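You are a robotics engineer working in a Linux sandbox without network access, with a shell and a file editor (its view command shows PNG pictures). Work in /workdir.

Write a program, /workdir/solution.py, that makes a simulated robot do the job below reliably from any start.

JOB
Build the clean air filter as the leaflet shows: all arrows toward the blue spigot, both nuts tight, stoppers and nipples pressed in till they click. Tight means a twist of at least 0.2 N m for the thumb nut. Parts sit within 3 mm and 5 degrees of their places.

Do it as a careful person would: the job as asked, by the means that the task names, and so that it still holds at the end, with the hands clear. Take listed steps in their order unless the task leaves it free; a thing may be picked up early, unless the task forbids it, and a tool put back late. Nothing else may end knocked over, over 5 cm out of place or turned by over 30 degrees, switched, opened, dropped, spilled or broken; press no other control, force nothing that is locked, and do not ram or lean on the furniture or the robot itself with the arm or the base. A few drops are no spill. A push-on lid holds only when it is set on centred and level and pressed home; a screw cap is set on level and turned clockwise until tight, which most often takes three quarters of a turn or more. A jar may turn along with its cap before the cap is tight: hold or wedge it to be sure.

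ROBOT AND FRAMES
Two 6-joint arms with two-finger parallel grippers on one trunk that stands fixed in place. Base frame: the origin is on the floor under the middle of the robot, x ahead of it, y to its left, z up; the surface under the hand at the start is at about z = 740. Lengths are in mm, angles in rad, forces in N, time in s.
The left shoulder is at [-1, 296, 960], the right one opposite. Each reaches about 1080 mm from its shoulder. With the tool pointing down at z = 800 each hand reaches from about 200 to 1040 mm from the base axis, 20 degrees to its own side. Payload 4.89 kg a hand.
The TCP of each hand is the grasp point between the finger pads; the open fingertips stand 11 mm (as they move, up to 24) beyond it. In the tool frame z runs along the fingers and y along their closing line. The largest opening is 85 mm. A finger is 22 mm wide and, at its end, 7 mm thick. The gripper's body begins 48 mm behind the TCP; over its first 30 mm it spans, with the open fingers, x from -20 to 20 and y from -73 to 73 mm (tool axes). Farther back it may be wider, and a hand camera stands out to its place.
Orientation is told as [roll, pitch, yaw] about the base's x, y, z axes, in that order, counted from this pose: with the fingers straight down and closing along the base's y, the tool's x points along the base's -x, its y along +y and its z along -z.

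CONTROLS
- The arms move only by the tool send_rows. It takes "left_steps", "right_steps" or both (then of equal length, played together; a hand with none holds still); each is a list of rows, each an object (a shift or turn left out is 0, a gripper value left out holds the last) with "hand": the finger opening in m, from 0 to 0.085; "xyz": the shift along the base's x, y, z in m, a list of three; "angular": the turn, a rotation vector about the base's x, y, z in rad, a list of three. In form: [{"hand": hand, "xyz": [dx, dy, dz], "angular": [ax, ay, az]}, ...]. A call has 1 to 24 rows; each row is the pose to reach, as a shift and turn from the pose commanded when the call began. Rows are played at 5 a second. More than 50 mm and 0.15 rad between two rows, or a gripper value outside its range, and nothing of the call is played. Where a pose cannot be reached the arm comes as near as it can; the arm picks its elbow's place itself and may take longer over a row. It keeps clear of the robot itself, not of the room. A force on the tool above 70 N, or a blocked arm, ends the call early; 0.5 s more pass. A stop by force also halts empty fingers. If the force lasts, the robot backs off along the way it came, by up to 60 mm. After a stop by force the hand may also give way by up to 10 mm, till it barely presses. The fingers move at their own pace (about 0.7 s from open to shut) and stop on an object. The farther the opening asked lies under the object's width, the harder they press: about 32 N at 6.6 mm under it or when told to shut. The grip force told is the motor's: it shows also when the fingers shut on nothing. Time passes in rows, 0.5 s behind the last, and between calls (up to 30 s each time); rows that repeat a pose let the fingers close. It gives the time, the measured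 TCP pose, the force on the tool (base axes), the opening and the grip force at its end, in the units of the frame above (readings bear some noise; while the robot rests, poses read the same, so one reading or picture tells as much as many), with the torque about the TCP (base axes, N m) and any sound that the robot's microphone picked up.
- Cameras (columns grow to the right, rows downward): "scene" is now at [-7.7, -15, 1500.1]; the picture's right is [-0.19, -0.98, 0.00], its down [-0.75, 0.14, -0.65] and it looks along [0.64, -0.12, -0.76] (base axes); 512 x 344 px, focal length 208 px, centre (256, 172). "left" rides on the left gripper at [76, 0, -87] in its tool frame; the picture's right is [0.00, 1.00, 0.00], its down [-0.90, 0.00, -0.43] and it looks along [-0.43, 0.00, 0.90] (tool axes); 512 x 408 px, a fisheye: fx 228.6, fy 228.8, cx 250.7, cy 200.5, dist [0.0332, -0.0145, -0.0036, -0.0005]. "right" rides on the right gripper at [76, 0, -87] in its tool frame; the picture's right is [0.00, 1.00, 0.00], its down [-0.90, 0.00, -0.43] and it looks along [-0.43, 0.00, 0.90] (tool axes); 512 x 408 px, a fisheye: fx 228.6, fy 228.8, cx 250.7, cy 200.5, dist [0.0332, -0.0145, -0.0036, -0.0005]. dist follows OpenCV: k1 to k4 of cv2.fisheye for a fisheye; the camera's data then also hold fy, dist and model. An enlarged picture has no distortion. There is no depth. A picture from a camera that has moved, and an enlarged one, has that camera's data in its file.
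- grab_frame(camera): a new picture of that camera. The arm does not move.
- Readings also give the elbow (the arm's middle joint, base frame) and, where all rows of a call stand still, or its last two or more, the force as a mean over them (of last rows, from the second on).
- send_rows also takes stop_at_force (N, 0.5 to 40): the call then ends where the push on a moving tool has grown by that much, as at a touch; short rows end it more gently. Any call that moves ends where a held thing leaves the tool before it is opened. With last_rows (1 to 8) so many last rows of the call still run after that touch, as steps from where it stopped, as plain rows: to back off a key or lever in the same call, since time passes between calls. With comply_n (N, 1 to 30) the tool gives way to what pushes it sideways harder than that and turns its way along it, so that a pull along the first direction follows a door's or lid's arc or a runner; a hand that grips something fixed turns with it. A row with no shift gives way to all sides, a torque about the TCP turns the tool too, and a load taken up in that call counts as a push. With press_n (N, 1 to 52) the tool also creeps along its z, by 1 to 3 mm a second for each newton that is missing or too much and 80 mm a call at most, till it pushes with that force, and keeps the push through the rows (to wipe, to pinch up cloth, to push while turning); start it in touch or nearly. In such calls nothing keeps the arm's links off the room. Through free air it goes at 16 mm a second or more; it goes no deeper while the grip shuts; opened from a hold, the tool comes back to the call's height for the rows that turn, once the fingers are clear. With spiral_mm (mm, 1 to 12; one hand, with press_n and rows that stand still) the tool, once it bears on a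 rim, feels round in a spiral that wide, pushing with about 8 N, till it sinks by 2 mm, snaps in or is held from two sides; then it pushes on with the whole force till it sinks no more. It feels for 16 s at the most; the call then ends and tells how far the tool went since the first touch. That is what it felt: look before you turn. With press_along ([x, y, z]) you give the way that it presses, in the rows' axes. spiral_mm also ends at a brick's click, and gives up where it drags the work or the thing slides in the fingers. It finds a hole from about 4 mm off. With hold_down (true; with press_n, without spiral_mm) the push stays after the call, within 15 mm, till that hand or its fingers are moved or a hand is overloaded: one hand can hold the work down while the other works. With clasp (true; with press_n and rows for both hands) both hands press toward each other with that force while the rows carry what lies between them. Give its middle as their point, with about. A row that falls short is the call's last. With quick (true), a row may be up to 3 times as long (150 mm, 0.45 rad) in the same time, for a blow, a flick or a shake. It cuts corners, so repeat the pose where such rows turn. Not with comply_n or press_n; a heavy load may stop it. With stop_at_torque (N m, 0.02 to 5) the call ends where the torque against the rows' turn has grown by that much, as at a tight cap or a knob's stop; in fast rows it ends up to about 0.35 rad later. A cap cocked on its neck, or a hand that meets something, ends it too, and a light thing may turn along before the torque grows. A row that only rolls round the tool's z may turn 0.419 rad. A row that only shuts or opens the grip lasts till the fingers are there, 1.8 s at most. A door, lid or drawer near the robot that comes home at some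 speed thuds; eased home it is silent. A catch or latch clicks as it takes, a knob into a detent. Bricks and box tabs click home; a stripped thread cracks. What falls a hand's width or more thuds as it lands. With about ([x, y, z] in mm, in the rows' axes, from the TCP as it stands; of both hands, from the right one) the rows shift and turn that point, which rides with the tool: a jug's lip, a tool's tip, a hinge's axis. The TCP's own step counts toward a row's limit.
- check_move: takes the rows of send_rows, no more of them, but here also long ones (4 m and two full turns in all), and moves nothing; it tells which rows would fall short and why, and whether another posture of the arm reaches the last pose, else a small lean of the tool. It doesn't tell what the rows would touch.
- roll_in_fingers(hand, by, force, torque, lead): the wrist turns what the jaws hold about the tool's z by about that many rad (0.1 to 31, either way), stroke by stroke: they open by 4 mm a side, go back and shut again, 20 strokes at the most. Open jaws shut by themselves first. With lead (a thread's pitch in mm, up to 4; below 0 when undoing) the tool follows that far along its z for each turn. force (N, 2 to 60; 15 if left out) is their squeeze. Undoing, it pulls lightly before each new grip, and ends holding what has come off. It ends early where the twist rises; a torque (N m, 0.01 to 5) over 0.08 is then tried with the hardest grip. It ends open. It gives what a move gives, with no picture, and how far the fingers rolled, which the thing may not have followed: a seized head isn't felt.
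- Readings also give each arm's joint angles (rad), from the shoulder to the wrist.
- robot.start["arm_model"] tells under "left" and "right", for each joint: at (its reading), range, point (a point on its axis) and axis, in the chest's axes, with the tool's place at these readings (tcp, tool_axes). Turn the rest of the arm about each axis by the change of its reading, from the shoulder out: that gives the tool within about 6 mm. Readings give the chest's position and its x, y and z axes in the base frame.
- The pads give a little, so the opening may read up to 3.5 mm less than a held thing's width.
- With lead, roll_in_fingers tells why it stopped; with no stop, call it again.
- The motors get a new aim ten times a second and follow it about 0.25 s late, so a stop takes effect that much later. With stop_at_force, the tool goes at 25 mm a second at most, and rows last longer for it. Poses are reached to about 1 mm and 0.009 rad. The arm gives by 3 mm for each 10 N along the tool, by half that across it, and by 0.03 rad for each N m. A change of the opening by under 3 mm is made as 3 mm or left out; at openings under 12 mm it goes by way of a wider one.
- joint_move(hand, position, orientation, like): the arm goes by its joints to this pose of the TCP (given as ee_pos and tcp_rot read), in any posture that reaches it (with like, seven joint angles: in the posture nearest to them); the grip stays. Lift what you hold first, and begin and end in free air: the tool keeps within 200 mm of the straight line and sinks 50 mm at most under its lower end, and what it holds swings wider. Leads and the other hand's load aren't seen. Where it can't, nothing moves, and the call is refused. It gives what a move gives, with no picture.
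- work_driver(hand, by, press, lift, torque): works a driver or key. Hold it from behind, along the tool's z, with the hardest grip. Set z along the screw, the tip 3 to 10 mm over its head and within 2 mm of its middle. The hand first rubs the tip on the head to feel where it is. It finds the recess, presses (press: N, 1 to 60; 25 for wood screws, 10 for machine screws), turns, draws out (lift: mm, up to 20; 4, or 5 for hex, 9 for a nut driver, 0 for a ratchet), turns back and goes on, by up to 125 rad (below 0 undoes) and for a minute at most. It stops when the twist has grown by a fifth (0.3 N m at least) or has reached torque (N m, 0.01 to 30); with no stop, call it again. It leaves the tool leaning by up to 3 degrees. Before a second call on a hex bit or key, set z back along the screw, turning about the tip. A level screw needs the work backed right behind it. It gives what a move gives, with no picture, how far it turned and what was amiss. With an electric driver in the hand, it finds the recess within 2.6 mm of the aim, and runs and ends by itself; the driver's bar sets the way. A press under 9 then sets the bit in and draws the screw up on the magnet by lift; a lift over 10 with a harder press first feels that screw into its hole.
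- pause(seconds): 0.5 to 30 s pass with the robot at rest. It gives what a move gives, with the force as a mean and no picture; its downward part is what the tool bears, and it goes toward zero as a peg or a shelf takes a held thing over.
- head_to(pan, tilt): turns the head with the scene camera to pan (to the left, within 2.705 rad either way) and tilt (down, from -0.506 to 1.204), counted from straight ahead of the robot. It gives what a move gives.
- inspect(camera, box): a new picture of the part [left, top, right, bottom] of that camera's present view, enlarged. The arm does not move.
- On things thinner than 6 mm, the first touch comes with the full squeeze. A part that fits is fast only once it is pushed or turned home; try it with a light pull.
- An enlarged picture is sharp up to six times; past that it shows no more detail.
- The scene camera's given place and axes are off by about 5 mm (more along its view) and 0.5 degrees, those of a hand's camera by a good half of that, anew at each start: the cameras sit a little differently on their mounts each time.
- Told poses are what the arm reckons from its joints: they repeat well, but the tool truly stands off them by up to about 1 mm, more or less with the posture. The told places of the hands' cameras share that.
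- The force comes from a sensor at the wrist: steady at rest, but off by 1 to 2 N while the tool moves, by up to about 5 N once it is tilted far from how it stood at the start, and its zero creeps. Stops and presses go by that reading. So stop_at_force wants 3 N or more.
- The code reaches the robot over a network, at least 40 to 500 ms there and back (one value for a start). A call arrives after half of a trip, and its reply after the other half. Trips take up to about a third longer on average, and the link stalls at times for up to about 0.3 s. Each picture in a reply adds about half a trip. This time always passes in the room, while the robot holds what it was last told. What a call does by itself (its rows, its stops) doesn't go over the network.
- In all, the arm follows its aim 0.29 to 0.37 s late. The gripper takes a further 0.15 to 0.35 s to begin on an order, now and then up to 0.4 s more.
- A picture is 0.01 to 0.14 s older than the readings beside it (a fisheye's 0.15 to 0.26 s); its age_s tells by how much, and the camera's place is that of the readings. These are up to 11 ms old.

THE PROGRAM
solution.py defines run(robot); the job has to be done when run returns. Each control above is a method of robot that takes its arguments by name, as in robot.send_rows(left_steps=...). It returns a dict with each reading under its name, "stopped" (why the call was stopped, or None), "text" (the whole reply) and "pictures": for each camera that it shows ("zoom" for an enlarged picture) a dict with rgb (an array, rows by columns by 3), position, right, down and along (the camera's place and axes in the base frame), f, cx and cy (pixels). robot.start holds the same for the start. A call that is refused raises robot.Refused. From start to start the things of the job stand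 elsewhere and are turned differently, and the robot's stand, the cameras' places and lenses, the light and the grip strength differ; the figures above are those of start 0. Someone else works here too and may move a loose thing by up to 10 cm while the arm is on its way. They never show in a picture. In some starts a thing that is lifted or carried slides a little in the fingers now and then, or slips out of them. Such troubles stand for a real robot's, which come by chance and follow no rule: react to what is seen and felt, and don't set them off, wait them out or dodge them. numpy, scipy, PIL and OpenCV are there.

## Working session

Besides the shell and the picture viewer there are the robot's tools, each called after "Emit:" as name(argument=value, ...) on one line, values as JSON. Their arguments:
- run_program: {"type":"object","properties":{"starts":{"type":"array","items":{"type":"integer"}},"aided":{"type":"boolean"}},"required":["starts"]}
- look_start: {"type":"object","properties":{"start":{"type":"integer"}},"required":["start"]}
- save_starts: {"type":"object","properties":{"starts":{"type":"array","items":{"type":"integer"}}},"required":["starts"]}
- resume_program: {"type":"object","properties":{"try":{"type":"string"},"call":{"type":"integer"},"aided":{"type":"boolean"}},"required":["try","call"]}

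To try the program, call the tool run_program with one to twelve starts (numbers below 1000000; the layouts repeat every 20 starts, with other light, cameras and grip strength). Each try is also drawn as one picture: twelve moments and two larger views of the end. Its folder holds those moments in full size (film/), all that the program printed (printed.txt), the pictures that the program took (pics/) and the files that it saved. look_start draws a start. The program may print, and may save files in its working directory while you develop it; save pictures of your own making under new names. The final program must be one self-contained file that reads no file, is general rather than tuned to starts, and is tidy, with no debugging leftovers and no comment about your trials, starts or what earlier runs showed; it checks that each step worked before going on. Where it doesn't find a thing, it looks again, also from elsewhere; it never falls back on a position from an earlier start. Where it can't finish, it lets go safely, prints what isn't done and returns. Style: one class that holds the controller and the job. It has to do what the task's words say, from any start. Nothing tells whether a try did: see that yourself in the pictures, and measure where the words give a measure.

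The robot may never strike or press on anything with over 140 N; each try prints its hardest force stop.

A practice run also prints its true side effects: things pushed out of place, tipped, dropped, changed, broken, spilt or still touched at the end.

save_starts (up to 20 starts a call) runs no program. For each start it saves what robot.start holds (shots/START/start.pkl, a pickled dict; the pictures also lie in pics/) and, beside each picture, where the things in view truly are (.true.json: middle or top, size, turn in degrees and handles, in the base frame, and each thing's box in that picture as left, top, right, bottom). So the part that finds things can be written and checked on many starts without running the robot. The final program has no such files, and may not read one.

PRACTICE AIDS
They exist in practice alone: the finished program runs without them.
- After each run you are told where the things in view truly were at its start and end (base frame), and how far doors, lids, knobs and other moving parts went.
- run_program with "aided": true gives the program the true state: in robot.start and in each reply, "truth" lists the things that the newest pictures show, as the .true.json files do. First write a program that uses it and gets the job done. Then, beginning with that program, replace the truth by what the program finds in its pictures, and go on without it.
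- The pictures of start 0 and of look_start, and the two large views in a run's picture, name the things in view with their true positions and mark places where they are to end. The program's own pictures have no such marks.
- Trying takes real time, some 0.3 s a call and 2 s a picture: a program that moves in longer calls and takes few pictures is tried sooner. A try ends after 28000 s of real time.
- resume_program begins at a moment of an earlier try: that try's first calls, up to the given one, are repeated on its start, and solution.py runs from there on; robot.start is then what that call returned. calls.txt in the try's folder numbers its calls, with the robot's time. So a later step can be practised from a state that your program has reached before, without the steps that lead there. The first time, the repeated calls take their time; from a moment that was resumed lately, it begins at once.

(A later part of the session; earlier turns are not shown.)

```bash
cd /workdir && cat src/45_grasps.py src/50_control.py
```

```text
# ---------------------------------------------------------------- grasps

TILTS = (0, 15, -15, 30, -30, 40, -40, 50, -50)
NUT_GRASP = Thing(pose=shift(z=28.5) @ TOOL_DOWN, width=26, opening=40)


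def holds_of(kind, pose, cramped):
    """Lines to close the jaws along, each with the width, a cost, a point to aim at and how far to go beyond it.

    In cramped places a part is also taken askew or off centre, which is good only for moving it out.
    """
    axes, middle = pose[:3, :3].T, apply(pose, MIDDLES[kind])
    holds = []
    if kind == "cover":
        holds.append((axes[0], 36, 0, apply(pose, 22 * Z), 18))
    elif kind == "cartridge":
        for across, half, cost in zip(axes, CARTRIDGE_HALF, (0, 3, 3)):
            up = unit(Z - across[2] * across)
            rise = (CARTRIDGE_HALF / np.abs(axes @ up + 1e-9)).min()
            holds.append((across, 2 * half, cost, middle + up * max(rise - 10, 0), 9))
    else:
        (bottom, _), *_, (top, _) = PROFILES[kind]
        width, depth = (26, 5.5) if kind == "nut" else (16, 7)
        rims = [(pose @ turn(Z, a))[:3, 1] for a in range(0, 180, 20)]
        holds += [(across, width, 0, middle, depth) for across in rims]
        holds.append((axes[2], top - bottom, 5, apply(pose, (top + bottom) / 2 * Z), depth))
    holds = [hold for hold in holds if abs(hold[0][2]) < 0.6]
    if not cramped or (kind in PROFILES and abs(axes[2, 2]) > 0.8):
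        return holds
    offsets, skews = ((-16, 0, 16), (0,)) if kind == "cartridge" else ((-5, 0, 5), range(-39, 40, 13))
    return [(turn(Z, skew)[:3, :3] @ across, width + abs(skew) / 8, cost + abs(skew) / 8 + bool(offset),
             aim + offset * unit(np.cross(Z, across)), depth)
            for (across, width, cost, aim, depth), offset, skew in product(holds, offsets, skews)
            if width == 16 or abs(skew) < 15]


def grasps_of(kind, pose, cramped=False):
    """Ways to grasp a part that rests at the pose: the tool's pose in the part's frame, and what each costs."""
    if kind == "cover":
        pose = np.eye(4)
    floor = apply(pose, part_points(kind))[:, 2].min() + (10 if kind == "cover" else 1)
    grasps = []
    for (across, width, cost, aim, depth), tilt in product(holds_of(kind, pose, cramped), TILTS + (22, -22) * cramped):
        up = unit(Z - across[2] * across)
        ahead, aside = turn(across, tilt)[:3, :3] @ -up, turn(across, tilt - np.sign(tilt) * 90)[:3, :3] @ up
        sin, cos = abs(np.sin(np.radians(tilt))), np.cos(np.radians(tilt))
        height = (aim[2] - floor - abs(across[2]) * (width / 2 + 12)) / up[2]
        deepest = min(depth, (height - 2 * sin) / cos)
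        for deep in [deepest] + [deep for deep in (0.3, -2.2) if abs(tilt) >= 30 and deep < deepest]:
            tip = aim + deep * ahead + aside * max(0.0, 11 - (height - deep * cos) / max(sin, 1e-3)) * bool(tilt)
            shallow = np.interp(deep, [-2.2, 0.3, 5], [3, 1, 0])
            for flip, (gap, tight) in product((1, -1), ((14, 0), (7, 2))) if deep > -2.5 else ():
                tool = shift(*(tip - fingertip(width) * ahead))
                tool[:3, :3] = np.stack([np.cross(flip * across, ahead), flip * across, ahead], 1)
                grasps.append(Thing(pose=inv(pose) @ tool, width=width, opening=width + gap,
                                    cost=cost + abs(tilt) / 15 + shallow + tight))
    return grasps


def spins(kind, pose):
    """The poses that are as good as this one for an upright part."""
    return [pose @ turn(Z, a) for a in range(0, 360, 20)] if kind in PROFILES else [pose]


def hover_over(pose, opening):
    """The tool pose above a grasp from which the camera checks it."""
    return raised(shift(z=30) @ pose, TABLE_Z + 78, opening)


def lookout(kind, seat, grip, opening):
    """The tool pose above a seat from which the camera sees it past the held part, and not too flatly."""
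    tool, level = seat @ inv(grip), CRUISE_Z - 20 * (kind == "cartridge")
    tool = raised(shift(*-25 * tool[:2, 2]) @ tool, level, opening, apply(grip, part_points(kind)))
    return shift(z=max(0.0, seat[2, 3] + 100 - (tool @ CAMERA)[2, 3])) @ tool


def lean_cost(tool):
    lean = np.degrees(np.arccos(np.clip(-tool[2, 2], -1, 1)))
    return lean / 30 + (lean / 42) ** 4 if lean < 65 else np.inf


def visit_cost(hand, pose, opening, boxes, spare=0.035):
    """How tight it is for the hand to come straight down to the pose; infinite if the arm has not that much to spare."""
    if clearances(hand, pose[None], opening, boxes)[0] < 0.5:
        return np.inf
    top = raised(shift(z=70) @ pose, CRUISE_Z, opening)
    column = np.array([*(shift(z=z) @ pose for z in (6, 18, 35, 60)), top])
    gap = clearances(hand, column, opening, boxes).min()
    leeway, rolls, _ = posture(hand, column)
    return np.inf if gap < 1.5 or leeway.min() < spare else max(0.0, 7 - gap) + 0.3 * abs(rolls[0])


def release_cost(hand, kind, tool, width, boxes, seated):
    """Like visit_cost, for letting go of a part; a nut on its stud also needs the upright hand to turn."""
    if not seated:
        return visit_cost(hand, shift(z=0.7) @ tool, min(width + 14, 85), boxes, spare=0.15)
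    if kind == "nut":
        if tool[2, 2] > -0.9997:
            return np.inf
        gaps = clearances(hand, np.array([tool @ turn(Z, a) for a in range(0, 360, 40)]), width + 12, boxes)
        if gaps[gaps > -99].min(initial=99) < 0.5:
            return np.inf
    poor_view = kind in PLUGS and tool[2, 0] < -0.3
    return visit_cost(hand, tool, width + 7, boxes) + 2 * poor_view


def possible_picks(kind, pose, scene, cramped=False):
    """The hands and grasps that might take a part from the pose; how tight they are is worked out when needed."""
    return [Thing(hand=hand, grasp=grasp, tool=pose @ grasp.pose, tightness=None,
                  cost=grasp.cost + lean_cost(pose @ grasp.pose) + 1.5 * (hand != scene.active))
            for grasp, hand in product(grasps_of(kind, pose, cramped), SIDE)]


def pick_cost(pick, scene):
    """Like visit_cost, for a grasp: the fingers also need room as they close, and one that has failed is shunned."""
    if clearances(pick.hand, pick.tool[None], pick.grasp.width, scene.boxes)[0] < -1:
        return np.inf
    repeats = sum(distance(pick.tool, tool) < 8 and abs(pick.tool[:3, 1] @ tool[:3, 1]) > 0.97 for tool in scene.failed)
    return visit_cost(pick.hand, pick.tool, pick.grasp.opening, scene.boxes) + 5 * repeats


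def best_transfer(kind, picks, targets, scene, seated):
    """The best of the picks for bringing a part to one of the target poses, or None."""
    best = Thing(cost=np.inf)
    bounds = [pick.cost + lean_cost(targets[0] @ pick.grasp.pose) for pick in picks]
    for i, target in product(np.argsort(bounds), targets):
        pick, hand, grasp = picks[i], picks[i].hand, picks[i].grasp
        if bounds[i] >= best.cost - 0.5:
            break
        if pick.tightness is None:
            pick.tightness = pick_cost(pick, scene)
        if bounds[i] + pick.tightness < best.cost - 0.5:
            tool, grip = shift(z=4 * (seated and kind in PLUGS)) @ target @ grasp.pose, inv(grasp.pose)
            cost = bounds[i] + pick.tightness + release_cost(hand, kind, tool, grasp.width, scene.boxes, seated)
            if cost < best.cost:
                end = lookout(kind, target, grip, grasp.width) if seated else tool
                if crossing(hand, pick.tool, end, grasp.width, scene.room, apply(grip, part_points(kind))) is not None:
                    best = Thing(hand=hand, grasp=grasp, target=target, seated=seated, cost=cost)
    return best if best.cost < np.inf else None


def free_spots(table, boxes, near):
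    """Places on the table with much room around them and up to its edge, the best first."""
    grid = np.array([(x, y, 0) for x, y in product(range(-290, 60, 20), range(-360, 380, 20))])
    spots, standing = apply(table, grid), [box for box in boxes if inv(box[0])[2, 3] > TABLE_Z]
    gap = np.minimum(box_distances(spots + 10 * Z, standing).min(0), grid[:, 0] + 335)
    merit = np.minimum(gap, 110) - 0.03 * np.linalg.norm(spots - near, axis=1)
    merit -= 0.05 * np.linalg.norm(spots[:, :2] - (540, -50), axis=1)
    chosen = []
    for i in np.argsort(-merit):
        if gap[i] > 42 and all(np.linalg.norm(spots[i] - spot) > 70 for spot in chosen):
            chosen.append(spots[i])
    return chosen[:6]


def best_relay(kind, picks, rests, scene, suits):
    """A transfer to a free place on the table, into one of the rests and a pose that suits; None if there is none."""
    for spot, rest in product(scene.spots, rests):
        targets = [shift(*spot) @ turn(Z, yaw) @ rest for yaw in range(0, 360, 45)]
        while targets and (plan := best_transfer(kind, picks, targets, scene, False)):
            if suits(plan.target):
                return plan
            targets = [target for target in targets if target is not plan.target]
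    return None


def plan_for(kind, pose, seat, scene):
    """The next transfer that takes a part toward its seat: straight there, or first to a rest on the table."""
    def to_seat(start):
        return best_transfer(kind, possible_picks(kind, start, scene), spins(kind, seat), scene, True)

    def easy_to_seat(start):
        onward = to_seat(start)
        return onward and onward.cost < 12

    def relay(start, rests, suits, cramped=False):
        return best_relay(kind, possible_picks(kind, start, scene, cramped), rests, scene, suits)

    def to_rest(start):
        return relay(start, [RESTS[kind]], lambda laid: True)

    def to_halfway(start):
        return to_rest(start) or relay(start, HALFWAY_RESTS[kind], to_rest)

    direct = to_seat(pose) if kind != "cartridge" or pose[2, 2] > 0.9 else None
    if kind == "cover" or (direct and direct.cost < 14):
        return direct
    for cramped in (False, True):
        plan = (relay(pose, [RESTS[kind]], easy_to_seat, cramped) or direct or relay(pose, [RESTS[kind]], to_seat, cramped)
                or relay(pose, HALFWAY_RESTS[kind], to_rest, cramped) or relay(pose, HEADSTANDS[kind], to_halfway, cramped))
        if plan:
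            return plan
    return None


class FilterBuilder:
    """Drives the robot and builds the filter. A step that goes wrong raises RuntimeError."""

    def __init__(self, robot):
        self.robot = robot
        self.state = robot.start
        self.mount = {hand: np.eye(4) for hand in SIDE}
        self.ground = {hand: np.zeros(3) for hand in SIDE}
        self.active = "left"
        self.fixtures = {}
        self.loose = []
        self.fitted = []
        self.held = None
        self.lost_at = None
        self.refuted = []
        self.failed_grasps = []

    # ------------------------------------------------------------ what is where

    def things(self, without=None):
        return [thing for thing in (*self.fixtures.values(), *self.loose, *self.fitted) if thing is not without]

    def obstacles(self, without=None):
        return boxes_of(self.things(without))

    def room(self):
        """What a travelling arm keeps clear of: the walls, the leaflet and a layer over everything on the table."""
        table, leaflet = self.fixtures["table"], self.fixtures["leaflet"]
        return boxes_of([table, leaflet]) + placed_boxes(table.pose, [(-350, 350, -500, 500, 0, CRUISE_Z - TABLE_Z - 14)])

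    def scene_for(self, part):
        """What the planning of a transfer needs to know."""
        boxes = self.obstacles(part)
        spots = free_spots(self.fixtures["table"].pose, boxes, part.pose[:3, 3])
        return Thing(boxes=boxes, room=self.room(), spots=spots, active=self.active, failed=self.failed_grasps)

    def seat_of(self, step):
        return self.fixtures["housing"].pose @ step.seat

    def filter_top(self):
        """The cover once it is on, and else the housing."""
        return next((part for part in self.fitted if part.kind == "cover"), self.fixtures["housing"])

    def move_filter(self, pose_of_top):
        change = pose_of_top @ inv(self.filter_top().pose)
        for thing in (self.fixtures["housing"], *self.fitted):
            thing.pose = change @ thing.pose

    def wanted(self):
        return STEPS[len(self.fitted):]

    def named_parts(self):
        """Pairs the steps still to do with the parts that look most like theirs, or with None."""
        steps, parts = self.wanted(), self.loose + [self.held.part] if self.held else self.loose
        costs = np.array([[unlikeness(part.look, step) - 0.2 * part.score if part.kind == step.kind else 9.0
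                           for part in parts] + [0.35] * len(steps) for step in steps])
        return [(steps[i], parts[j] if j < len(parts) else None) for i, j in zip(*linear_sum_assignment(costs))]

    def parts_for(self, step):
        return [part for named, part in self.named_parts() if named.name == step.name and part]

    def unnamed_parts(self):
        named = [part for _, part in self.named_parts()]
        return [part for part in self.loose if all(part is not other for other in named)]

    def missing(self):
        return list({step.name: step for step, part in self.named_parts() if part is None}.values())

    def forget(self, part):
        self.loose = [other for other in self.loose if other is not part]

    def lose(self, part, why):
        """Notes that a part is not where it was thought to be, and ends the attempt."""
        self.forget(part)
        self.lost_at = middle_of(part)
        raise RuntimeError(why)

    # ------------------------------------------------------------ moving

    def call(self, control, **arguments):
        """Uses one of the robot's controls and keeps its readings. Returns why it stopped, or None."""
        self.state = getattr(self.robot, control)(**arguments)
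        return self.state["stopped"]

    def tool(self, hand):
        pose = shift(*self.state[f"{hand}_ee_pos"])
        pose[:3, :3] = Rotation.from_euler("xyz", self.state[f"{hand}_tcp_rot"]).as_matrix()
        return pose @ TOOL_DOWN

    def opening(self, hand):
        return self.state[f"{hand}_width"]

    def load(self, hand):
        """Points on the part that the hand holds, in the tool's frame."""
        return apply(self.held.grip, part_points(self.held.part.kind)) if self.held and self.held.hand == hand else None

    def play(self, hand, poses, opening=None, **options):
        """Sends the poses as rows. Returns why the robot stopped, or None."""
        grip = {} if opening is None else {"hand": opening / 1000}
        base = self.tool(hand)
        for first in range(0, len(poses), 24):
            batch = poses[first:first + 24]
            rows = [{"xyz": ((pose - base)[:3, 3] / 1000).tolist(), "angular": rotvec_between(base, pose).tolist(), **grip}
                    for pose in batch]
            if self.call("send_rows", **{f"{hand}_steps": rows}, **options):
                break
            base = batch[-1]
        return self.state["stopped"]

    def glide(self, hand, goal, step=45.0, **options):
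        return self.play(hand, [*sweep(hand, self.tool(hand), goal, step), goal], **options)

    def settle(self, hand, goal, opening=None):
        """Goes straight to a pose nearby and corrects what the arm leaves over."""
        for _ in range(3):
            if stopped := self.glide(hand, goal, opening=opening):
                raise RuntimeError(stopped)
            if distance(self.tool(hand), goal) < 0.6:
                return

    def align_over(self, hand, goal, opening=None):
        self.settle(hand, shift(z=self.tool(hand)[2, 3] - goal[2, 3]) @ goal, opening)

    def lower(self, hand, goal, force, beyond):
        """Goes straight down to a little beyond the goal, or until a touch. Returns the height left."""
        height = distance(self.tool(hand), goal)
        heights = [*np.linspace(height, 4, int(height / 20) + 2)[1:-1], *np.arange(min(height, 4), -beyond, -2), -beyond]
        stopped = self.play(hand, [shift(z=z) @ goal for z in heights], stop_at_force=force)
        if stopped and "as was asked" not in stopped:
            raise RuntimeError(stopped)
        return self.tool(hand)[2, 3] - goal[2, 3]

    def rise(self, hand, height):
        self.glide(hand, shift(z=height) @ self.tool(hand), 25)

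    def grip(self, hand, opening):
        self.call("send_rows", **{f"{hand}_steps": [{"hand": min(opening, 85) / 1000}]})
        return self.opening(hand)

    def draw_in(self, hand):
        """Lifts the hand above everything and takes it a stretch toward the middle of its reach."""
        top = raised(self.tool(hand), CRUISE_Z, self.opening(hand), self.load(hand))
        self.glide(hand, top)
        self.glide(hand, shift(*90 * unit(HUB[hand] - top[:3, 3])) @ top)

    def move(self, hand, goal, opening=None):
        """Goes straight up, across the table and straight down to the goal."""
        for _ in range(6):
            start, load, widest = self.tool(hand), self.load(hand), max(opening or 0, self.opening(hand))
            across = crossing(hand, start, goal, widest, self.room(), load)
            if across is None:
                self.draw_in(hand)
                continue
            if load is not None and not self.missing():
                across = lowered(hand, across, widest, self.obstacles(), load, (start, goal))
            stops = [start, across[0], *across, across[-1], goal, goal]
            if stopped := self.play(hand, [row for a, b in zip(stops, stops[1:]) for row in sweep(hand, a, b)], opening):
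                raise RuntimeError(stopped)
            if distance(self.tool(hand), goal) < 3 and degrees_between(self.tool(hand), goal) < 2:
                return
        raise RuntimeError(f"the {hand} arm does not get there")

    def travel(self, hand, goal, opening=None):
        """Moves one hand to the goal, with the other one out of its way."""
        if distance(self.tool(OTHER[hand]), PARK[OTHER[hand]]) > 20:
            self.move(OTHER[hand], PARK[OTHER[hand]])
        self.active = hand
        self.move(hand, goal, opening)

    # ------------------------------------------------------------ looking

    def snap(self, hand, point=None, radius=None):
        """A picture from the hand's camera: all that it sees, or enlarged around a point."""
        tool = self.tool(hand)
        if point is None:
            shot = self.robot.grab_frame(camera=hand)["pictures"][hand]
        else:
            lens = picture_of(self.robot.start["pictures"][hand])
            lens.pose = tool @ CAMERA @ self.mount[hand]
            half = np.clip(lens.focal[0] * np.arctan(radius / np.linalg.norm(lens.pose[:3, 3] - point)), 30, 200)
            middle = np.clip(project(lens, point), half, np.array(lens.rgb.shape[1::-1]) - half)
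            box = [round(value) for value in (*(middle - half), *(middle + half))]
            shot = self.robot.inspect(camera=hand, box=box)["pictures"]["zoom"]
        pic = picture_of(shot, self.mount[hand], tool, self.opening(hand))
        pic.ground = self.ground[hand]
        return pic

    def snap_part(self, hand, kind, pose, radius=45):
        return self.snap(hand) if kind == "cover" else self.snap(hand, apply(pose, MIDDLES[kind]), radius)

    def go_view(self, point, range_, hands=tuple(SIDE), yaws=range(-135, 181, 45), leans=(0, 15, 30)):
        """Brings a camera to where it looks at the point from that far. Returns its hand, or None."""
        boxes, options = self.obstacles() + self.room(), []
        leaflet = boxes_of([self.fixtures["leaflet"]])
        for hand in hands:
            views = list(product(yaws, leans))
            poses = np.array([raised(shift(*point) @ turn(Z, yaw) @ turn(Y, -lean) @ shift(76 - 0.09 * range_, 0, range_ - 87)
                                     @ TOOL_DOWN, CRUISE_Z + 5, 85) for yaw, lean in views])
            rolls = posture(hand, np.array([self.tool(hand), *poses]))[1]
            for pose, (_, lean), roll, gap in zip(poses, views, rolls[1:], clearances(hand, poses, 85, boxes)):
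                if gap > 15 and not hidden(np.asarray(point, float), (pose @ CAMERA)[:3, 3], leaflet):
                    cost = abs(lean - leans[0]) + 4 * abs(roll - rolls[0]) + 10 * (hand != self.active)
                    options.append((cost, hand, pose))
        for _, hand, pose in sorted(options, key=lambda option: option[0]):
            if crossing(hand, self.tool(hand), pose, 85, self.room()) is not None:
                self.travel(hand, pose, 85)
                return hand
        return None

    def views_around(self, point, range_, radius):
        """Enlarged pictures of a point: one from above, and then slanting ones from three sides."""
        sides = [(range(-135, 181, 45), (0, 15, 30))] + [((yaw, yaw - 30, yaw + 30), (30, 15)) for yaw in (-120, 0, 120)]
        return [self.snap(hand, point, radius) for yaws, leans in sides
                if (hand := self.go_view(point, range_, yaws=yaws, leans=leans))]

    def find_room(self):
        """Finds the table, the leaflet, the housing and the block from high above. Tells whether it did."""
        pics = [self.snap(hand) for hand in SIDE]
        for ahead, pitch in ((440, 15), (540, 10), (400, 25)):
            for hand, y in (("left", 200), ("right", -290)):
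                self.glide(hand, shift(ahead, y, 1200) @ turn(Y, -pitch) @ TOOL_DOWN, opening=85)
            pics += [self.snap(hand) for hand in SIDE]
            if found := find_fixtures(pics):
                self.fixtures = {kind: Thing(kind=kind, pose=pose) for kind, pose in found.items()}
                return True
        return False

    def calibrate(self, hand):
        """Measures how the hand's camera sits and sees, from views of the housing and the block. Tells whether it could."""
        marks = [self.fixtures["housing"], self.fixtures["block"]]
        point = (marks[0].pose[:3, 3] + marks[1].pose[:3, 3]) / 2 + 50 * SIDE[hand] * Y
        views = [((-135, -90), 15, 250), ((0,), 30, 270), ((0,), 0, 190), ((90,), 15, 230), ((135, 160), 0, 270)]
        pics = [self.snap(hand) for yaws, lean, range_ in views
                if self.go_view(point, range_, [hand], np.multiply(yaws, SIDE[hand]), [lean])]
        error, poses, score = fit_mount(pics, [EDGES[mark.kind] for mark in marks], [mark.pose for mark in marks])
        self.note("calibrate", hand, score, error, np.eye(4))
        if score > 0.55:
            self.mount[hand] = self.mount[hand] @ error
            marks[0].pose, marks[1].pose = poses
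            standing = boxes_of([*marks, self.fixtures["leaflet"]])
            self.ground[hand] = np.nanmedian([table_colour(pic, self.fixtures["table"].pose, standing) for pic in pics], 0)
        return score > 0.55

    def get_bearings(self):
        for _ in range(3):
            if self.find_room() and all(self.calibrate(hand) for hand in SIDE):
                return
            if self.fixtures:
                self.travel("left", PARK["left"])
        raise RuntimeError("the table, the leaflet or the housing was not found")
```

```bash
cd /workdir && cat src/60_job.py src/90_run.py
```

```text
    def relocate(self, kind, point, z):
        """Looks around a point for the housing or the cover, lying level at z. Returns its pose, or None."""
        hand = self.go_view(np.array([*point[:2], TABLE_Z]), 330)
        if hand is None:
            return None
        pics = [self.snap(hand)]
        pose, score = locate(pics, EDGES[kind], point, 330, z, 1.5, np.arange(0, 360, 1.5))
        self.note("relocate", kind, score, pose, pose)
        return red_to_blue(pics, kind, pose) if score > 0.5 else None

    def search_points(self, near):
        """Places on the table to look at, the nearest first, and then again from between them."""
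        table = self.fixtures["table"].pose
        for xs, ys in (((-230, 0), (-360, -120, 120, 360)), ((200,), (-360, 360)), ((-280, -115, 90), range(-420, 421, 210))):
            points = list(apply(table, [(x, y, 0) for x, y in product(xs, ys)]))
            while points:
                near = points.pop(np.argmin([np.linalg.norm(point - near) for point in points]))
                yield near

    def on_table(self, part):
        margin = 12 if part.kind == "cartridge" else -2
        return (np.abs(apply(inv(self.fixtures["table"].pose), middle_of(part))[:2]) + margin < (350, 500)).all()

    def observe(self, point):
        """Looks down on a part of the table: notes the small parts that rest there as usual, and those that have gone."""
        if hand := self.go_view(point, 380):
            pic = self.snap(hand, point, 180)
            for part in self.loose:
                if part.kind != "cover" and has_gone(pic, part, self.obstacles(part)):
                    self.forget(part)
            large = [thing for thing in self.things() if thing.kind in LARGE]
            seen = [part for part in find_parts(pic, point, 220, boxes_of(large)) if self.on_table(part)]
            self.loose = distinct(self.loose + [part for part in seen if not overlaps(part, self.refuted)])

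    def examine(self, part):
        """The part as close views from all sides show it, or None if they do not bear it out."""
        pics = self.views_around(middle_of(part), 190, 58)
        found = identify(pics, part, self.things(part)) if pics else None
        self.note("examine", part.kind, found.score if found else 0, found.pose if found else part.pose, part.pose)
        return found if found and (found.score > 0.67 or part.kind == "cartridge") else None

    def look_for_fallen(self, point):
        """Looks around a point from several sides for the missing parts, in any attitude."""
        pics = self.views_around(point + 30 * Z, 300, 130)
        for step in self.missing() if len(pics) > 1 else ():
            if step.kind == "cover":
                self.loose += filter(None, [find_leaning_cover(pics, point)])
                continue
            for guess in find_fallen(pics, step, point, self.things()):
                self.note("fallen", guess.kind, guess.score, guess.pose, np.eye(4))
                if self.missing() and self.on_table(guess) and not overlaps(guess, self.loose):
                    self.loose += filter(None, [self.examine(guess)])

    def look_for_cover(self, near):
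        """Looks all over the table for the cover, if it is missing."""
        front = apply(self.fixtures["table"].pose, [(-240, y, 0) for y in (0, -200, 200)])
        for point in (*front, *self.search_points(near)):
            if any(step.kind == "cover" for step in self.missing()):
                pose = self.relocate("cover", point, TABLE_Z + 8)
                self.loose += [] if pose is None else [cover_at(pose)]

    def survey(self, step):
        """Looks for the parts that are not accounted for: first where one was lost, and then all over the table."""
        lost_at, self.lost_at = self.lost_at, None
        near = np.array([*(apply(self.fixtures["table"].pose, (-240, 0, 0)) if lost_at is None else lost_at)[:2], TABLE_Z])
        nearby = [] if lost_at is None else [self.observe, self.look_for_fallen][step.kind == "cover":]
        searches = [(search, near) for search in (*nearby, self.look_for_cover)]
        for search, point in searches + [(self.observe, point) for point in self.search_points(near)]:
            if self.missing():
                search(point)
        for part in self.unnamed_parts() if not self.parts_for(step) else ():
            self.forget(part)
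            self.loose += filter(None, [self.examine(part)])
        for point in sorted(self.search_points(near), key=lambda point: np.linalg.norm(point - near)):
            if not self.parts_for(step):
                self.look_for_fallen(point)

    def confirm(self, hand, part):
        """Takes a close look at a loose part, and corrects its pose and its look."""
        kind, boxes = part.kind, self.obstacles(part)
        pic = self.snap_part(hand, kind, part.pose)
        edges = EDGES[kind] if part.pose[2, 2] > 0.9 else OUTLINES[kind]
        guesses = [part.pose, part.pose @ OVERTURNED[kind]] if kind in PROFILES else [part.pose]
        fits = [track([pic], edges, guess, (9, 9, 0, 0, 0, 12), boxes=boxes) for guess in guesses]
        pose, score = fits[-1] if fits[-1][1] > fits[0][1] + 0.09 else fits[0]
        pose = right_way_round([pic], pose, boxes) if kind == "cartridge" else pose
        look, fill = (part.look, 1.0) if kind == "cover" else look_of(pic, kind, pose)
        self.note("confirm", f"{kind} fill {fill:.2f} {look}", score, pose, part.pose)
        if score < 0.45 or (fill < 0.35 and score < 0.7):
            self.refuted.append(part)
            self.lose(part, "it is no longer where it was")
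        part.pose, part.score = pose, max(part.score, score)
        screened = pose[2, 2] < 0.9 and hidden(apply(pose, surface(kind)), pic.pose[:3, 3], swollen(boxes, -3)).any()
        part.look = part.look if screened or fill < 0.35 or kind == "nut" else look  # brass may glare white

    def measure_seat(self, hand, step):
        """Corrects the filter's pose from a picture of the housing, or of the cover on it. Tells whether it is there."""
        mark = self.filter_top()
        pic = self.snap(hand, self.seat_of(step)[:3, 3], 90) if mark.kind == "cover" else self.snap(hand)
        opaque = [part for part in self.fitted if part.kind in PROFILES]
        if self.held and step.kind != "cover":
            opaque.append(Thing(kind=step.kind, pose=self.tool(hand) @ self.held.grip))
        pose, score = track([pic], EDGES[mark.kind], mark.pose, (6, 6, 0, 0, 0, 1), boxes=boxes_of(opaque))
        self.note("seat", mark.kind, score, pose, mark.pose)
        if score > 0.45:
            self.move_filter(pose)
        return score > 0.45

    def measure_grip(self):
        """Corrects the pose of the held part in the hand. Tells whether it is seen there."""
        hand, kind = self.held.hand, self.held.part.kind
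        tool = self.tool(hand)
        pose, sight = tool @ self.held.grip, (tool @ turn(Y, -35))[:3, :3]
        pic = self.snap_part(hand, kind, pose, 45 if kind == "cartridge" else 40)
        limits = (6, 4.5, 1.5, 4, 12, 4) if kind in PLUGS else (10, 1.5, 12, 2, 16, 2)
        found, score = track([pic], EDGES[kind], pose, limits, sight)
        if kind == "cartridge":  # it slides more readily than it turns
            slid = track([pic], EDGES[kind], pose, (10, 1.5, 12, 2, 4, 2), sight)
            found, score = slid if slid[1] > score - 0.12 else (found, score)
        self.note("grip", kind, score, inv(tool) @ found, self.held.grip)
        if score > 0.5:
            self.held.grip = inv(tool) @ found
        return score > 0.5

    def seen_on_seat(self, hand, step, heights=(0,)):
        """The pose of the step's part if the hand's camera shows it at one of these heights over its seat, or None."""
        kind, seat = step.kind, self.seat_of(step) @ shift(z=0.7 * (step.kind in PLUGS))
        pic = self.snap_part(hand, kind, seat)
        boxes = boxes_of([self.fixtures["housing"]]) if kind == "cartridge" else ()
        pose, score = max((fit([pic], EDGES[kind], shift(z=z) @ seat, (1.5, 1.5, 0.3, 0, 0, 0.5), boxes=boxes) for z in heights),
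                          key=lambda f: f[1])
        look, fill = (step.look, 1.0) if kind == "cover" else look_of(pic, kind, pose)
        self.note("seated", f"{kind} fill {fill:.2f} unl {unlikeness(look, step):.2f}", score, pose, seat)
        centred, alike = np.linalg.norm((pose - seat)[:2, 3]) < 3.5, unlikeness(look, step) < 0.5
        return pose if score > 0.54 and centred and alike and (fill > 0.2 or kind == "nipple") else None

    def check_seated(self, hand, step):
        if self.seen_on_seat(hand, step) is None:
            self.lost_at = self.seat_of(step)[:3, 3]
            raise RuntimeError("it is not seen in its place")

    # ------------------------------------------------------------ handling

    def plan(self, part, step):
        plan = plan_for(part.kind, part.pose, self.seat_of(step), self.scene_for(part))
        if plan is None:
            self.lose(part, "no way to take it was found")
        return plan

    def approach(self, part, step):
        """Brings a hand over a loose part, as it really lies. Returns the plan for taking it."""
        for _ in range(4):
            plan, planned = self.plan(part, step), part.pose
            self.travel(plan.hand, hover_over(part.pose @ plan.grasp.pose, plan.grasp.opening), max(plan.grasp.opening, 50))
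            self.confirm(plan.hand, part)
            if all(part is not other for other in self.parts_for(step)):
                raise RuntimeError("another part was taken for it")
            if distance(planned, part.pose) < 4 and degrees_between(planned, part.pose) < 12:
                return plan
        return self.lose(part, "it does not lie still")

    def take(self, part, hand, grasp):
        """Closes the hand that hovers over a part on it."""
        goal = part.pose @ grasp.pose
        self.align_over(hand, goal, grasp.opening)
        if self.lower(hand, goal, 6, beyond=0) > 2.5:
            self.lose(part, "the fingers met something on their way down")
        width = self.grip(hand, 0)
        self.note("grasp", part.kind, width, self.tool(hand), goal)
        if abs(width - grasp.width) > 5:
            self.grip(hand, grasp.opening)
            self.lose(part, "the fingers did not close on it")
        self.forget(part)
        self.held = Thing(hand=hand, part=part, grip=inv(self.tool(hand)) @ part.pose, width=width)

    def lift(self):
        """Lifts the part just grasped, unless something holds it back."""
        hand, part = self.held.hand, self.held.part
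        top = shift(z=30) @ self.tool(hand)
        if all(self.glide(hand, top, 10, stop_at_force=12 if part.kind == "cover" else 6) for _ in range(3)):
            self.let_go(14)
            self.lose(part, "it is stuck")
        self.check_hold()

    def still_holds(self):
        """Whether the fingers still have their part; if not, notes where it was lost."""
        if self.held and self.opening(self.held.hand) < self.held.width - 6:
            self.held, self.lost_at = None, self.tool(self.held.hand)[:3, 3]
        return self.held is not None

    def check_hold(self):
        if not self.still_holds():
            raise RuntimeError("it slipped out of the fingers")

    def let_go(self, gap):
        hand, self.held = self.held.hand, None
        self.grip(hand, self.opening(hand) + gap)

    def set_down(self, target):
        """Puts the held part on the table."""
        held, hand = self.held, self.held.hand
        self.travel(hand, shift(z=35) @ target @ inv(held.grip))
        self.check_hold()
        self.measure_grip()
        goal = target @ inv(held.grip)
        self.align_over(hand, goal)
        self.lower(hand, goal, 4, beyond=4)
        self.let_go(14)
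        self.rise(hand, 60)
        held.part.pose = target
        self.loose.append(held.part)

    def put_aside(self):
        """Puts the held part on a free place, so that it can be taken anew."""
        held, kind, tool = self.held, self.held.part.kind, self.tool(self.held.hand)
        pick = Thing(hand=held.hand, grasp=Thing(pose=inv(held.grip), width=held.width), tool=tool, cost=0, tightness=0)
        rests = [RESTS[kind], *HALFWAY_RESTS[kind], *HEADSTANDS[kind]] if kind in RESTS else []
        plan = best_relay(kind, [pick], rests, self.scene_for(held.part), lambda laid: True)
        self.set_down(plan.target if plan else held.part.pose)

    def free_hand(self):
        """Gets rid of what the hand holds: on a free place if there is a way to one, and else on what lies below."""
        hand = self.active
        for _ in range(3):
            self.rise(hand, 30)
            if not self.still_holds():
                return
            with suppress(RuntimeError, self.robot.Refused):
                self.put_aside()
        if self.still_holds():
            self.lower(hand, moved_to(self.tool(hand), [*self.tool(hand)[:2, 3], TABLE_Z]), 4, beyond=0)
            self.let_go(14)
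            self.lost_at = self.tool(hand)[:3, 3]
            self.rise(hand, 60)

    def insert(self, step, target):
        """Brings the held part down onto its seat; where it does not go in, it is measured anew and tried a little aside."""
        held, hand, housing = self.held, self.held.hand, self.fixtures["housing"]
        seat = inv(housing.pose) @ target
        for attempt, (x, y) in enumerate([(0, 0), (0, 0), (1, 0), (-1, 0), (0, 1), (0, -1)]):
            self.travel(hand, lookout(step.kind, housing.pose @ seat, held.grip, held.width))
            self.check_hold()
            if not self.measure_seat(hand, step):
                raise RuntimeError("the housing is not where it was")
            if not self.measure_grip():
                raise RuntimeError("it is not seen between the fingers")
            goal = housing.pose @ shift(x, y, STANDOFF[step.kind]) @ seat @ inv(held.grip)
            if step.kind == "nut" and degrees_between(goal, upright(goal)) < 4:
                goal = upright(goal)
            if release_cost(hand, step.kind, shift(z=3.5) @ goal, held.width - 2, self.obstacles(), True) == np.inf:
                raise RuntimeError("it has slid too far in the fingers")
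            self.glide(hand, shift(z=self.tool(hand)[2, 3] - goal[2, 3]) @ goal)
            self.settle(hand, shift(z=ENTRY[step.kind] + 7) @ goal)
            left = self.lower(hand, goal, 7, beyond=4)
            self.note("insert", step.kind, left, self.tool(hand), goal)
            if step.kind in PLUGS and 2 < left < 4.5:
                left = self.lower(hand, goal, 12, beyond=3)
                self.note("insert", "again", left, self.tool(hand), goal)
            if step.kind in PLUGS and left > 2 and attempt:
                self.play(hand, [self.tool(hand)] * 3, press_n=9, spiral_mm=3, press_along=[0, 0, -1])
                left = self.tool(hand)[2, 3] - goal[2, 3]
                self.note("insert", "spiral", left, self.tool(hand), goal)
            self.check_hold()
            if left < (2 if step.kind in PLUGS else 2.5):
                return
        raise RuntimeError("it would not go in")

    def tighten(self, step):
        """Screws down the nut that the hand holds on its stud; one that binds at once is taken off again."""
        held, hand = self.held, self.held.hand
        home = (self.seat_of(step) @ inv(held.grip))[2, 3]
        self.play(hand, [self.tool(hand)] * 3, press_n=8)
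        self.held, self.lost_at = None, self.seat_of(step)[:3, 3]
        for _ in range(6):
            self.call("roll_in_fingers", hand=hand, by=31, lead=1.25, torque=0.33)
            height, tight = self.tool(hand)[2, 3] - home, "rose to the torque" in self.state["text"]
            self.note("roll", "nut", height, self.tool(hand), self.tool(hand))
            if tight and height < 5:
                return
            if tight:
                self.call("roll_in_fingers", hand=hand, by=-31, lead=-1.25)
                self.held = held if abs(self.opening(hand) - held.width) < 3 else None
                break
            if height < -1:
                self.rise(hand, -height)
        raise RuntimeError("it did not get tight")

    def best_visit(self, pose, opening):
        """The hand and the turn about the upright with which it is best to come down to a tool pose."""
        boxes = self.obstacles()
        return min(product(SIDE, (pose @ turn(Z, a) for a in range(0, 360, 30))),
                   key=lambda visit: visit_cost(*visit, opening, boxes) + 3 * (visit[0] != self.active))

    def regain(self, step, pose):
        """Takes hold of a nut that is on its stud already."""
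        hand, goal = self.best_visit(pose @ NUT_GRASP.pose, NUT_GRASP.opening)
        self.travel(hand, shift(z=40) @ goal, NUT_GRASP.opening)
        self.take(Thing(kind="nut", pose=goal @ inv(NUT_GRASP.pose), look=step.look, score=1.0), hand, NUT_GRASP)

    def press_home(self, step):
        """Presses a plug that stands in its hole with the closed fingertips, till it clicks."""
        hand, goal = self.best_visit(self.seat_of(step) @ shift(z=PROFILES[step.kind][-1][0] + fingertip(0)) @ TOOL_DOWN, 0)
        self.travel(hand, shift(z=40) @ goal, 0)
        self.check_seated(hand, step)
        for force in (28, 38):
            self.settle(hand, shift(z=8) @ goal)
            stopped = self.play(hand, [shift(z=z) @ goal for z in np.arange(6, -16, -1.5)], stop_at_force=force)
            clicked, height = "snap" in self.state["text"], self.tool(hand)[2, 3] - goal[2, 3]
            self.note("press", step.kind, clicked, self.tool(hand), goal)
            self.rise(hand, 20)
            if clicked:
                return
        if not stopped or abs(height) > 1:
            raise RuntimeError("it did not click")

    def place(self, step, failures):
        """Fetches the step's part. Tells whether it is on its seat now, or has only been moved to a better place."""
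        if self.lost_at is not None or not self.parts_for(step):
            self.survey(step)
        parts = sorted(self.parts_for(step), key=lambda part: distance(part.pose, self.seat_of(step)))
        if not parts:
            trouble, self.refuted = RuntimeError if self.refuted else LookupError, []
            raise trouble(f"the {step.name} was not found")
        part = parts[failures // 2 % len(parts)]
        if (failures or part.score < 0.6) and part.kind != "cover" and (found := self.examine(part)):
            vars(part).update(vars(found))
        plan = self.approach(part, step)
        self.failed_grasps.append(part.pose @ plan.grasp.pose)
        self.take(part, plan.hand, plan.grasp)
        self.lift()
        self.failed_grasps.pop()
        if plan.seated:
            self.insert(step, plan.target)
        else:
            self.set_down(plan.target)
        return plan.seated

    def fasten(self, step):
        """Tightens, presses or just lets go of the part on its seat, and checks the result."""
        hand = self.active
        if self.held:
            if step.kind == "nut":
                self.tighten(step)
            else:
                self.let_go(7)
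            self.rise(hand, 45)
        if step.kind in PLUGS:
            self.press_home(step)
        else:
            self.check_seated(hand, step)

    def recover(self, step, hopeful):
        """After a failed attempt, frees the hand and looks at the filter. Tells whether the part can be fastened."""
        self.free_hand()
        hand = self.go_view(self.seat_of(step)[:3, 3], 200)
        if not (hand and self.measure_seat(hand, step)):
            top = self.filter_top()
            if (pose := self.relocate(top.kind, top.pose[:3, 3], top.pose[2, 3])) is not None:
                self.move_filter(pose)
        elif hopeful and any(missed.name == step.name for missed in self.missing()):
            pose = self.seen_on_seat(hand, step, (0, 3, 6, 9) if step.kind == "nut" else (0,))
            if pose is not None and step.kind == "nut":
                self.regain(step, pose)
            return pose is not None
        return False

    def do_step(self, step):
        """Works on a step till it is done, looking anew after each attempt that went wrong."""
        failures, troubled, deadline = 0, False, self.state["time_s"] + PATIENCE_S
        for _ in range(14):
            if self.state["time_s"] > deadline:
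                break
            try:
                if (troubled and self.recover(step, failures % 5 > 0)) or self.place(step, failures):
                    self.fasten(step)
                    self.fitted.append(Thing(kind=step.kind, pose=self.seat_of(step)))
                    self.lost_at, self.refuted = None, []
                    return
                troubled = False
            except (RuntimeError, self.robot.Refused) as trouble:
                print(f"{step.name}: {trouble}")
                self.note_trouble(step, trouble)
                failures, troubled = failures + 1, True
        raise RuntimeError(f"gave up on the {step.name}")

    def withdraw(self):
        """Puts down what is still held and takes both hands away."""
        for hand in (self.active, OTHER[self.active]):
            try:
                if self.held:
                    self.free_hand()
                self.move(hand, PARK[hand], 85)
            except (RuntimeError, self.robot.Refused) as trouble:
                print(trouble)
                self.rise(hand, 60)

    def build(self):
        try:
            self.get_bearings()
            for step in STEPS:
                self.do_step(step)
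        except (RuntimeError, LookupError, self.robot.Refused) as trouble:
            print(trouble)
        if self.fixtures:
            self.withdraw()
        print("Not done: " + ", ".join(step.name for step in self.wanted()) if self.wanted() else "The filter is built.")


def run(robot):
    FilterBuilder(robot).build()
```

```bash
cd /workdir && awk 'length>120 {print FILENAME":"FNR": "length}' src/*.py | wc -l; awk 'length>120 {print FILENAME":"FNR": "$0}' src/*.py; cat t39.py; cat dbg.py | head -80
```

```text
42
src/20_models.py:143:               (-2000, 900, -900, -510, -740, 1500), (355, 900, -900, 1500, -740, 1500), (-310, 400, 510, 1500, -740, 165)],
src/20_models.py:158: OVERTURNED = {"nut": shift(z=15) @ turn(X, 180), "stopper": shift(z=14) @ turn(X, 180), "nipple": shift(z=14) @ turn(X, 180)}
src/20_models.py:164: HEADSTANDS = {"cartridge": [shift(z=30) @ turn(X, 180)], "nut": [OVERTURNED["nut"]], "stopper": [OVERTURNED["stopper"]], "nipple": []}
src/25_arm.py:15:     """For a stack of tool poses: how far they are within the arm's limits, the wrist's roll, and balls around the arm."""
src/30_vision.py:99:             step = np.linalg.solve(slope.T * weight @ slope + np.diag(prior), slope.T @ (weight * offset) - prior * x[free])
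src/30_vision.py:196:     return max((fit(pics, edges, guess, reach=2.5 * res) for guess, _ in guesses), key=lambda f: f[1], default=(None, 0.0))
src/40_find.py:10:         found[kind] = locate(pics, EDGES[kind], table[:2, 3] - (100, 0), 380, TABLE_Z + height, 2.5, np.arange(0, 180, 2))
src/40_find.py:41:             return [draw_edges(Thing(**{**vars(pic), "pose": pic.pose @ mount}), rows, nudged(poses[i], x[6 + 6 * i:12 + 6 * i]))
src/40_find.py:44:         x, score = adjust([view[0] for view in seen], draw, [3, 3, 4, 0.4, 0.4, 0.4] + [5, 5, 0.1, 0, 0, 2] * len(poses), reach)
src/40_find.py:104:             marks = np.clip(ink[1] - colour[1], -0.25, 0.25), 0.6 * (reads_as(pic, pose, "CARBON") - reads_as(pic, pose, "MESH"))
src/40_find.py:122:     seen, meant = (np.r_[tint[:2] / np.hypot(1, np.linalg.norm(tint[:2]) / 1.2), tint[2:]] for tint in (look, step.look))
src/40_find.py:195:         views = [(pic, visible_edges(pic, lambda eye: arrow, guess, boxes), facing(pic, guess, arrow[:, :3], Z)) for pic in pics]
src/40_find.py:232:         sides = [turn(X, a) @ turn(Z, b) for a in range(0, 91, 15) for b in np.arange(0, 180, 15 / np.sin(np.radians(a + 1)))]
src/40_find.py:249:     """Rough poses, near the middle, of a cartridge that stands on a corner in the housing's opening or rests on its top."""
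src/40_find.py:257:         guesses += [shift(z=-height) @ guess @ rest for guess, _ in match(plane, rows[rows[:, 2] > height - 1], range(0, 180, 4), 12)]
src/40_find.py:265:         pose, score = fit(pics, OUTLINES[kind], shift(z=sunk) @ pose, (spread, spread, 0.3, 2, 2, spread), reach, boxes=boxes)
src/40_find.py:276:         last, best = best, max(best, *(refit(pics, kind, best[0] @ hop, boxes, 2.0) for hop in hops), key=lambda f: f[1])
src/40_find.py:286:     guesses = [(pic, pose) for pic, count in zip(pics, (300, 170, 170, 170)) for pose in sightings(pic, step, middle, boxes)[:count]]
src/40_find.py:293:         pose, support = best_of(pics, OUTLINES[kind], pose, [(*ray * d, 0, 0, 0) for d in range(-span, span + 1, 3)], 3.0, boxes=opaque)
src/40_find.py:310:     sides = [turn(Z, yaw) @ turn(Y, tilt) for tilt in (45, 90, 135) for yaw in range(0, 360, 36)] + [turn(Y, 0), turn(Y, 180)]
src/40_find.py:335:         views = sorted(pics, key=lambda pic: -in_view(pic, points, swollen(opaque, -3)).mean() - 0.3 * facing(pic, pose, [Z], Z))
src/40_find.py:353:             steps = [(*ray * d, a, b, 0) for d, a, b in product(range(-24, 25, 4), range(-32, 33, 8), range(-24, 25, 4))]
src/45_grasps.py:83:     """How tight it is for the hand to come straight down to the pose; infinite if the arm has not that much to spare."""
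src/45_grasps.py:189:         plan = (relay(pose, [RESTS[kind]], easy_to_seat, cramped) or direct or relay(pose, [RESTS[kind]], to_seat, cramped)
src/45_grasps.py:190:                 or relay(pose, HALFWAY_RESTS[kind], to_rest, cramped) or relay(pose, HEADSTANDS[kind], to_halfway, cramped))
src/50_control.py:31:         return boxes_of([table, leaflet]) + placed_boxes(table.pose, [(-350, 350, -500, 500, 0, CRUISE_Z - TABLE_Z - 14)])
src/50_control.py:105:             rows = [{"xyz": ((pose - base)[:3, 3] / 1000).tolist(), "angular": rotvec_between(base, pose).tolist(), **grip}
src/50_control.py:129:         heights = [*np.linspace(height, 4, int(height / 20) + 2)[1:-1], *np.arange(min(height, 4), -beyond, -2), -beyond]
src/50_control.py:159:             if stopped := self.play(hand, [row for a, b in zip(stops, stops[1:]) for row in sweep(hand, a, b)], opening):
src/50_control.py:199:             poses = np.array([raised(shift(*point) @ turn(Z, yaw) @ turn(Y, -lean) @ shift(76 - 0.09 * range_, 0, range_ - 87)
src/50_control.py:214:         sides = [(range(-135, 181, 45), (0, 15, 30))] + [((yaw, yaw - 30, yaw + 30), (30, 15)) for yaw in (-120, 0, 120)]
src/50_control.py:231:         """Measures how the hand's camera sits and sees, from views of the housing and the block. Tells whether it could."""
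src/50_control.py:243:             self.ground[hand] = np.nanmedian([table_colour(pic, self.fixtures["table"].pose, standing) for pic in pics], 0)
src/60_job.py:14:         for xs, ys in (((-230, 0), (-360, -120, 120, 360)), ((200,), (-360, 360)), ((-280, -115, 90), range(-420, 421, 210))):
src/60_job.py:25:         """Looks down on a part of the table: notes the small parts that rest there as usual, and those that have gone."""
src/60_job.py:65:         near = np.array([*(apply(self.fixtures["table"].pose, (-240, 0, 0)) if lost_at is None else lost_at)[:2], TABLE_Z])
src/60_job.py:97:         """Corrects the filter's pose from a picture of the housing, or of the cover on it. Tells whether it is there."""
src/60_job.py:130:         pose, score = max((fit([pic], EDGES[kind], shift(z=z) @ seat, (1.5, 1.5, 0.3, 0, 0, 0.5), boxes=boxes) for z in heights),
src/60_job.py:154:             self.travel(plan.hand, hover_over(part.pose @ plan.grasp.pose, plan.grasp.opening), max(plan.grasp.opening, 50))
src/60_job.py:237:         """Brings the held part down onto its seat; where it does not go in, it is measured anew and tried a little aside."""
src/60_job.py:302:         hand, goal = self.best_visit(self.seat_of(step) @ shift(z=PROFILES[step.kind][-1][0] + fingertip(0)) @ TOOL_DOWN, 0)
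src/60_job.py:406:         print("Not done: " + ", ".join(step.name for step in self.wanted()) if self.wanted() else "The filter is built.")
# find_fallen on recorded searches
from dev import *
import sys,ast
part=int(sys.argv[1]); kinds=sys.argv[2].split(','); i=0
for g in sys.argv[3:]:
  for f in sorted(glob.glob(f'runs/{g}_*/log.txt')):
    run=f.split('/')[1]; L=open(f).read().split('\n'); seen=0
    for j,l in enumerate(L):
        m=re.match(r'LOOKFALLEN \[(\d+)\] \[(.*?)\] (\[.*\])',l)
        if not m: continue
        n=int(m.group(1)); pt=np.array([float(x) for x in m.group(2).split()])
        for name in ast.literal_eval(m.group(3)):
            st=[s for s in STEPS if s.name==name][0]
            if st.kind not in kinds: continue
            seen+=1
            if seen>4: continue
            i+=1
            if i%2!=part: continue
            pics=[]
            for k in range(n,n+4):
                try: p=RP(run,k)
                except Exception: break
                if p.radius!=130 or np.linalg.norm(p.point[:2]-pt[:2])>1: break
                pics.append(p)
            if len(pics)<2: continue
            was=[]
            for l2 in L[j+1:]:
                if l2.startswith(('LOOKF','SURVEY')): break
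                mm=re.search(r' (fallen|examine) (\w+) ([\d.]+) .*\(([-\d]+).\d,([-\d]+).\d,(\d+).\d\)',l2)
                if mm and mm.group(2)==st.kind: was.append(f'{mm.group(1)[0]}{mm.group(3)}@{mm.group(4)},{mm.group(5)},{mm.group(6)}')
            t=time.time(); r=find_fallen(pics,st,pt,scene(pics[0]))
            print(run[:3]+run[-4:],n,name[:6],'was',*was,'NOW',*[f'{x.score:.2f}@{x.pose[0,3]:.0f},{x.pose[1,3]:.0f},{x.pose[2,3]:.0f}' for x in r],f'{time.time()-t:.0f}s',flush=True)


import pickle as _pk, time as _time, traceback as _tb
np.set_printoptions(precision=2,suppress=True,linewidth=170)
def heading(v): return np.degrees(np.arctan2(v[1],v[0]))
def desc(T): return 'None' if T is None else f'({T[0,3]:.1f},{T[1,3]:.1f},{T[2,3]:.1f}) yaw {heading(T[:3,0]):.1f} up {np.round(T[:3,2],3)}'
_STD=('time_s','left_','right_','chest','head pan','truth')
class _Rob:
    def __init__(s,r,log): s._r=r; s._log=log; s.start=r.start; s.Refused=r.Refused; s.n=0; s.truth=None
    def __getattr__(s,k):
        f=getattr(s._r,k)
        def g(**a):
            r=f(**a); s.n+=1
            if r.get('pictures') and 'truth' in r: s.truth=r['truth']
            return r
        return g
class Dbg(FilterBuilder):
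    n=0
    def __init__(s,robot):
        s.log=open('log.txt','w',buffering=1); super().__init__(_Rob(robot,None))
    def p(s,*a): print(*a,file=s.log)
    def call(s,control,**a):
        r=super().call(control,**a)
        ex=[l[:300] for l in s.state['text'].split('\n') if l and not l.startswith(_STD) and 'joints allow' not in l and 'hardest' not in l and 'as was asked' not in l]
        if ex: s.p(f'   #{s.robot.n} t{s.state["time_s"]} {control}',ex)
        return r
    def snap(s,hand,point=None,radius=None):
        p=super().snap(hand,point,radius); s.n+=1
        d=dict(vars(p),rgb=p.rgb.astype('u1'),fields={},hand=hand,point=point,radius=radius,tool=s.tool(hand),t=s.state['time_s'],
               fixtures={k:v.pose for k,v in s.fixtures.items()},held=s.held and (s.held.part.kind,s.held.grip),opening=s.opening(hand),
               loose=[dict(vars(t)) for t in s.loose],fitted=[dict(vars(t)) for t in s.fitted],truth=s.robot.truth,call=s.robot.n,mount=dict(s.mount))
        _pk.dump(d,open(f'p{s.n:03d}.pkl','wb')); p.n=s.n
        return p
    def get_bearings(s):
        super().get_bearings()
        for k,v in s.fixtures.items(): s.p(k,desc(v.pose))
    def note(s,what,kind,val,T,T0):
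        if T is None: T=T0=np.eye(4)
        d=(T-T0)[:3,3]; r=np.degrees(rotvec_between(T0,T))
        s.p(f'  [{s.n}] #{s.robot.n} t{s.state["time_s"]:.0f} {what} {kind} {val:.2f} d {d} r {r}', f"F {s.state[s.active+'_wrist_force']} z {T[2,3]:.1f}" if what in('insert','press','roll') else desc(T) if what in('examine','fallen','relocate') else '')
    def plan(s,part,step):
        t=_time.process_time(); p=super().plan(part,step); g=part.pose@p.grasp.pose; h=p.target@p.grasp.pose
        s.p(f'PLAN {step.name} at {part.pose[:3,3]} up {part.pose[:3,2]} {p.hand} w{p.grasp.width} o{p.grasp.opening} tilt {np.degrees(np.arccos(min(1,-g[2,2]))):.0f}>{np.degrees(np.arccos(min(1,-h[2,2]))):.0f} cam {"high" if h[2,0]>0.01 else "low"} cost {p.cost:.1f}', 'direct' if p.seated else f'relay {p.target[:3,3]}', f'{_time.process_time()-t:.1f}s #{s.robot.n}')
        return p
    def survey(s,step):
        s.p(f'SURVEY BEGIN [{s.n}] lost_at',s.lost_at,[m.name for m in s.missing()])
        super().survey(step); nm={id(p):st.name for st,p in s.named_parts()}
        s.p('SURVEY t',s.state['time_s'],f'[{s.n}]','; '.join(f"{nm.get(id(p),'?'+p.kind)[:7]} {p.pose[0,3]:.0f},{p.pose[1,3]:.0f} {p.score:.2f}" for p in s.loose),'MISSING',[m.name for m in s.missing()])
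    def look_for_fallen(s,point):
        s.p(f'LOOKFALLEN [{s.n+1}] {point}',[m.name for m in s.missing()]); super().look_for_fallen(point)
    def note_trouble(s,step,trouble):
        s.snap(s.active)
        s.p(f'TROUBLE [{s.n}] #{s.robot.n} t{s.state["time_s"]} {step.name}: {trouble}; tool {desc(s.tool(s.active))} w {s.opening(s.active)}')
    drop={}
    def play(s,hand,poses,opening=None,**o):
        k=s.held and s.held.hand==hand and s.held.part.kind
        if k and not o and len(poses)>8 and not getattr(s.held,'rolled',0):
            s.held.rolled=1; p,n=s.drop.get(k,(0,0))
            if n and s.rng.random()<p:
                s.drop[k]=(p,n-1); i=int(s.rng.integers(0,min(len(poses)-5,19))); base=s.tool(hand); w=s.opening(hand)
                rows=[{"xyz":((q-base)[:3,3]/1000).tolist(),"angular":rotvec_between(base,q).tolist(),"hand":0 if j<i else min(w+14,85)/1000} for j,q in enumerate(poses[:i+4])]
                s.call('send_rows',**{hand+'_steps':rows}); s.grip(hand,0); s.p(f'INJECT {k} row {i}/{len(poses)} tool {desc(s.tool(hand))}')
                return 'the held thing left the tool (injected)'
        return super().play(hand,poses,opening,**o)
```

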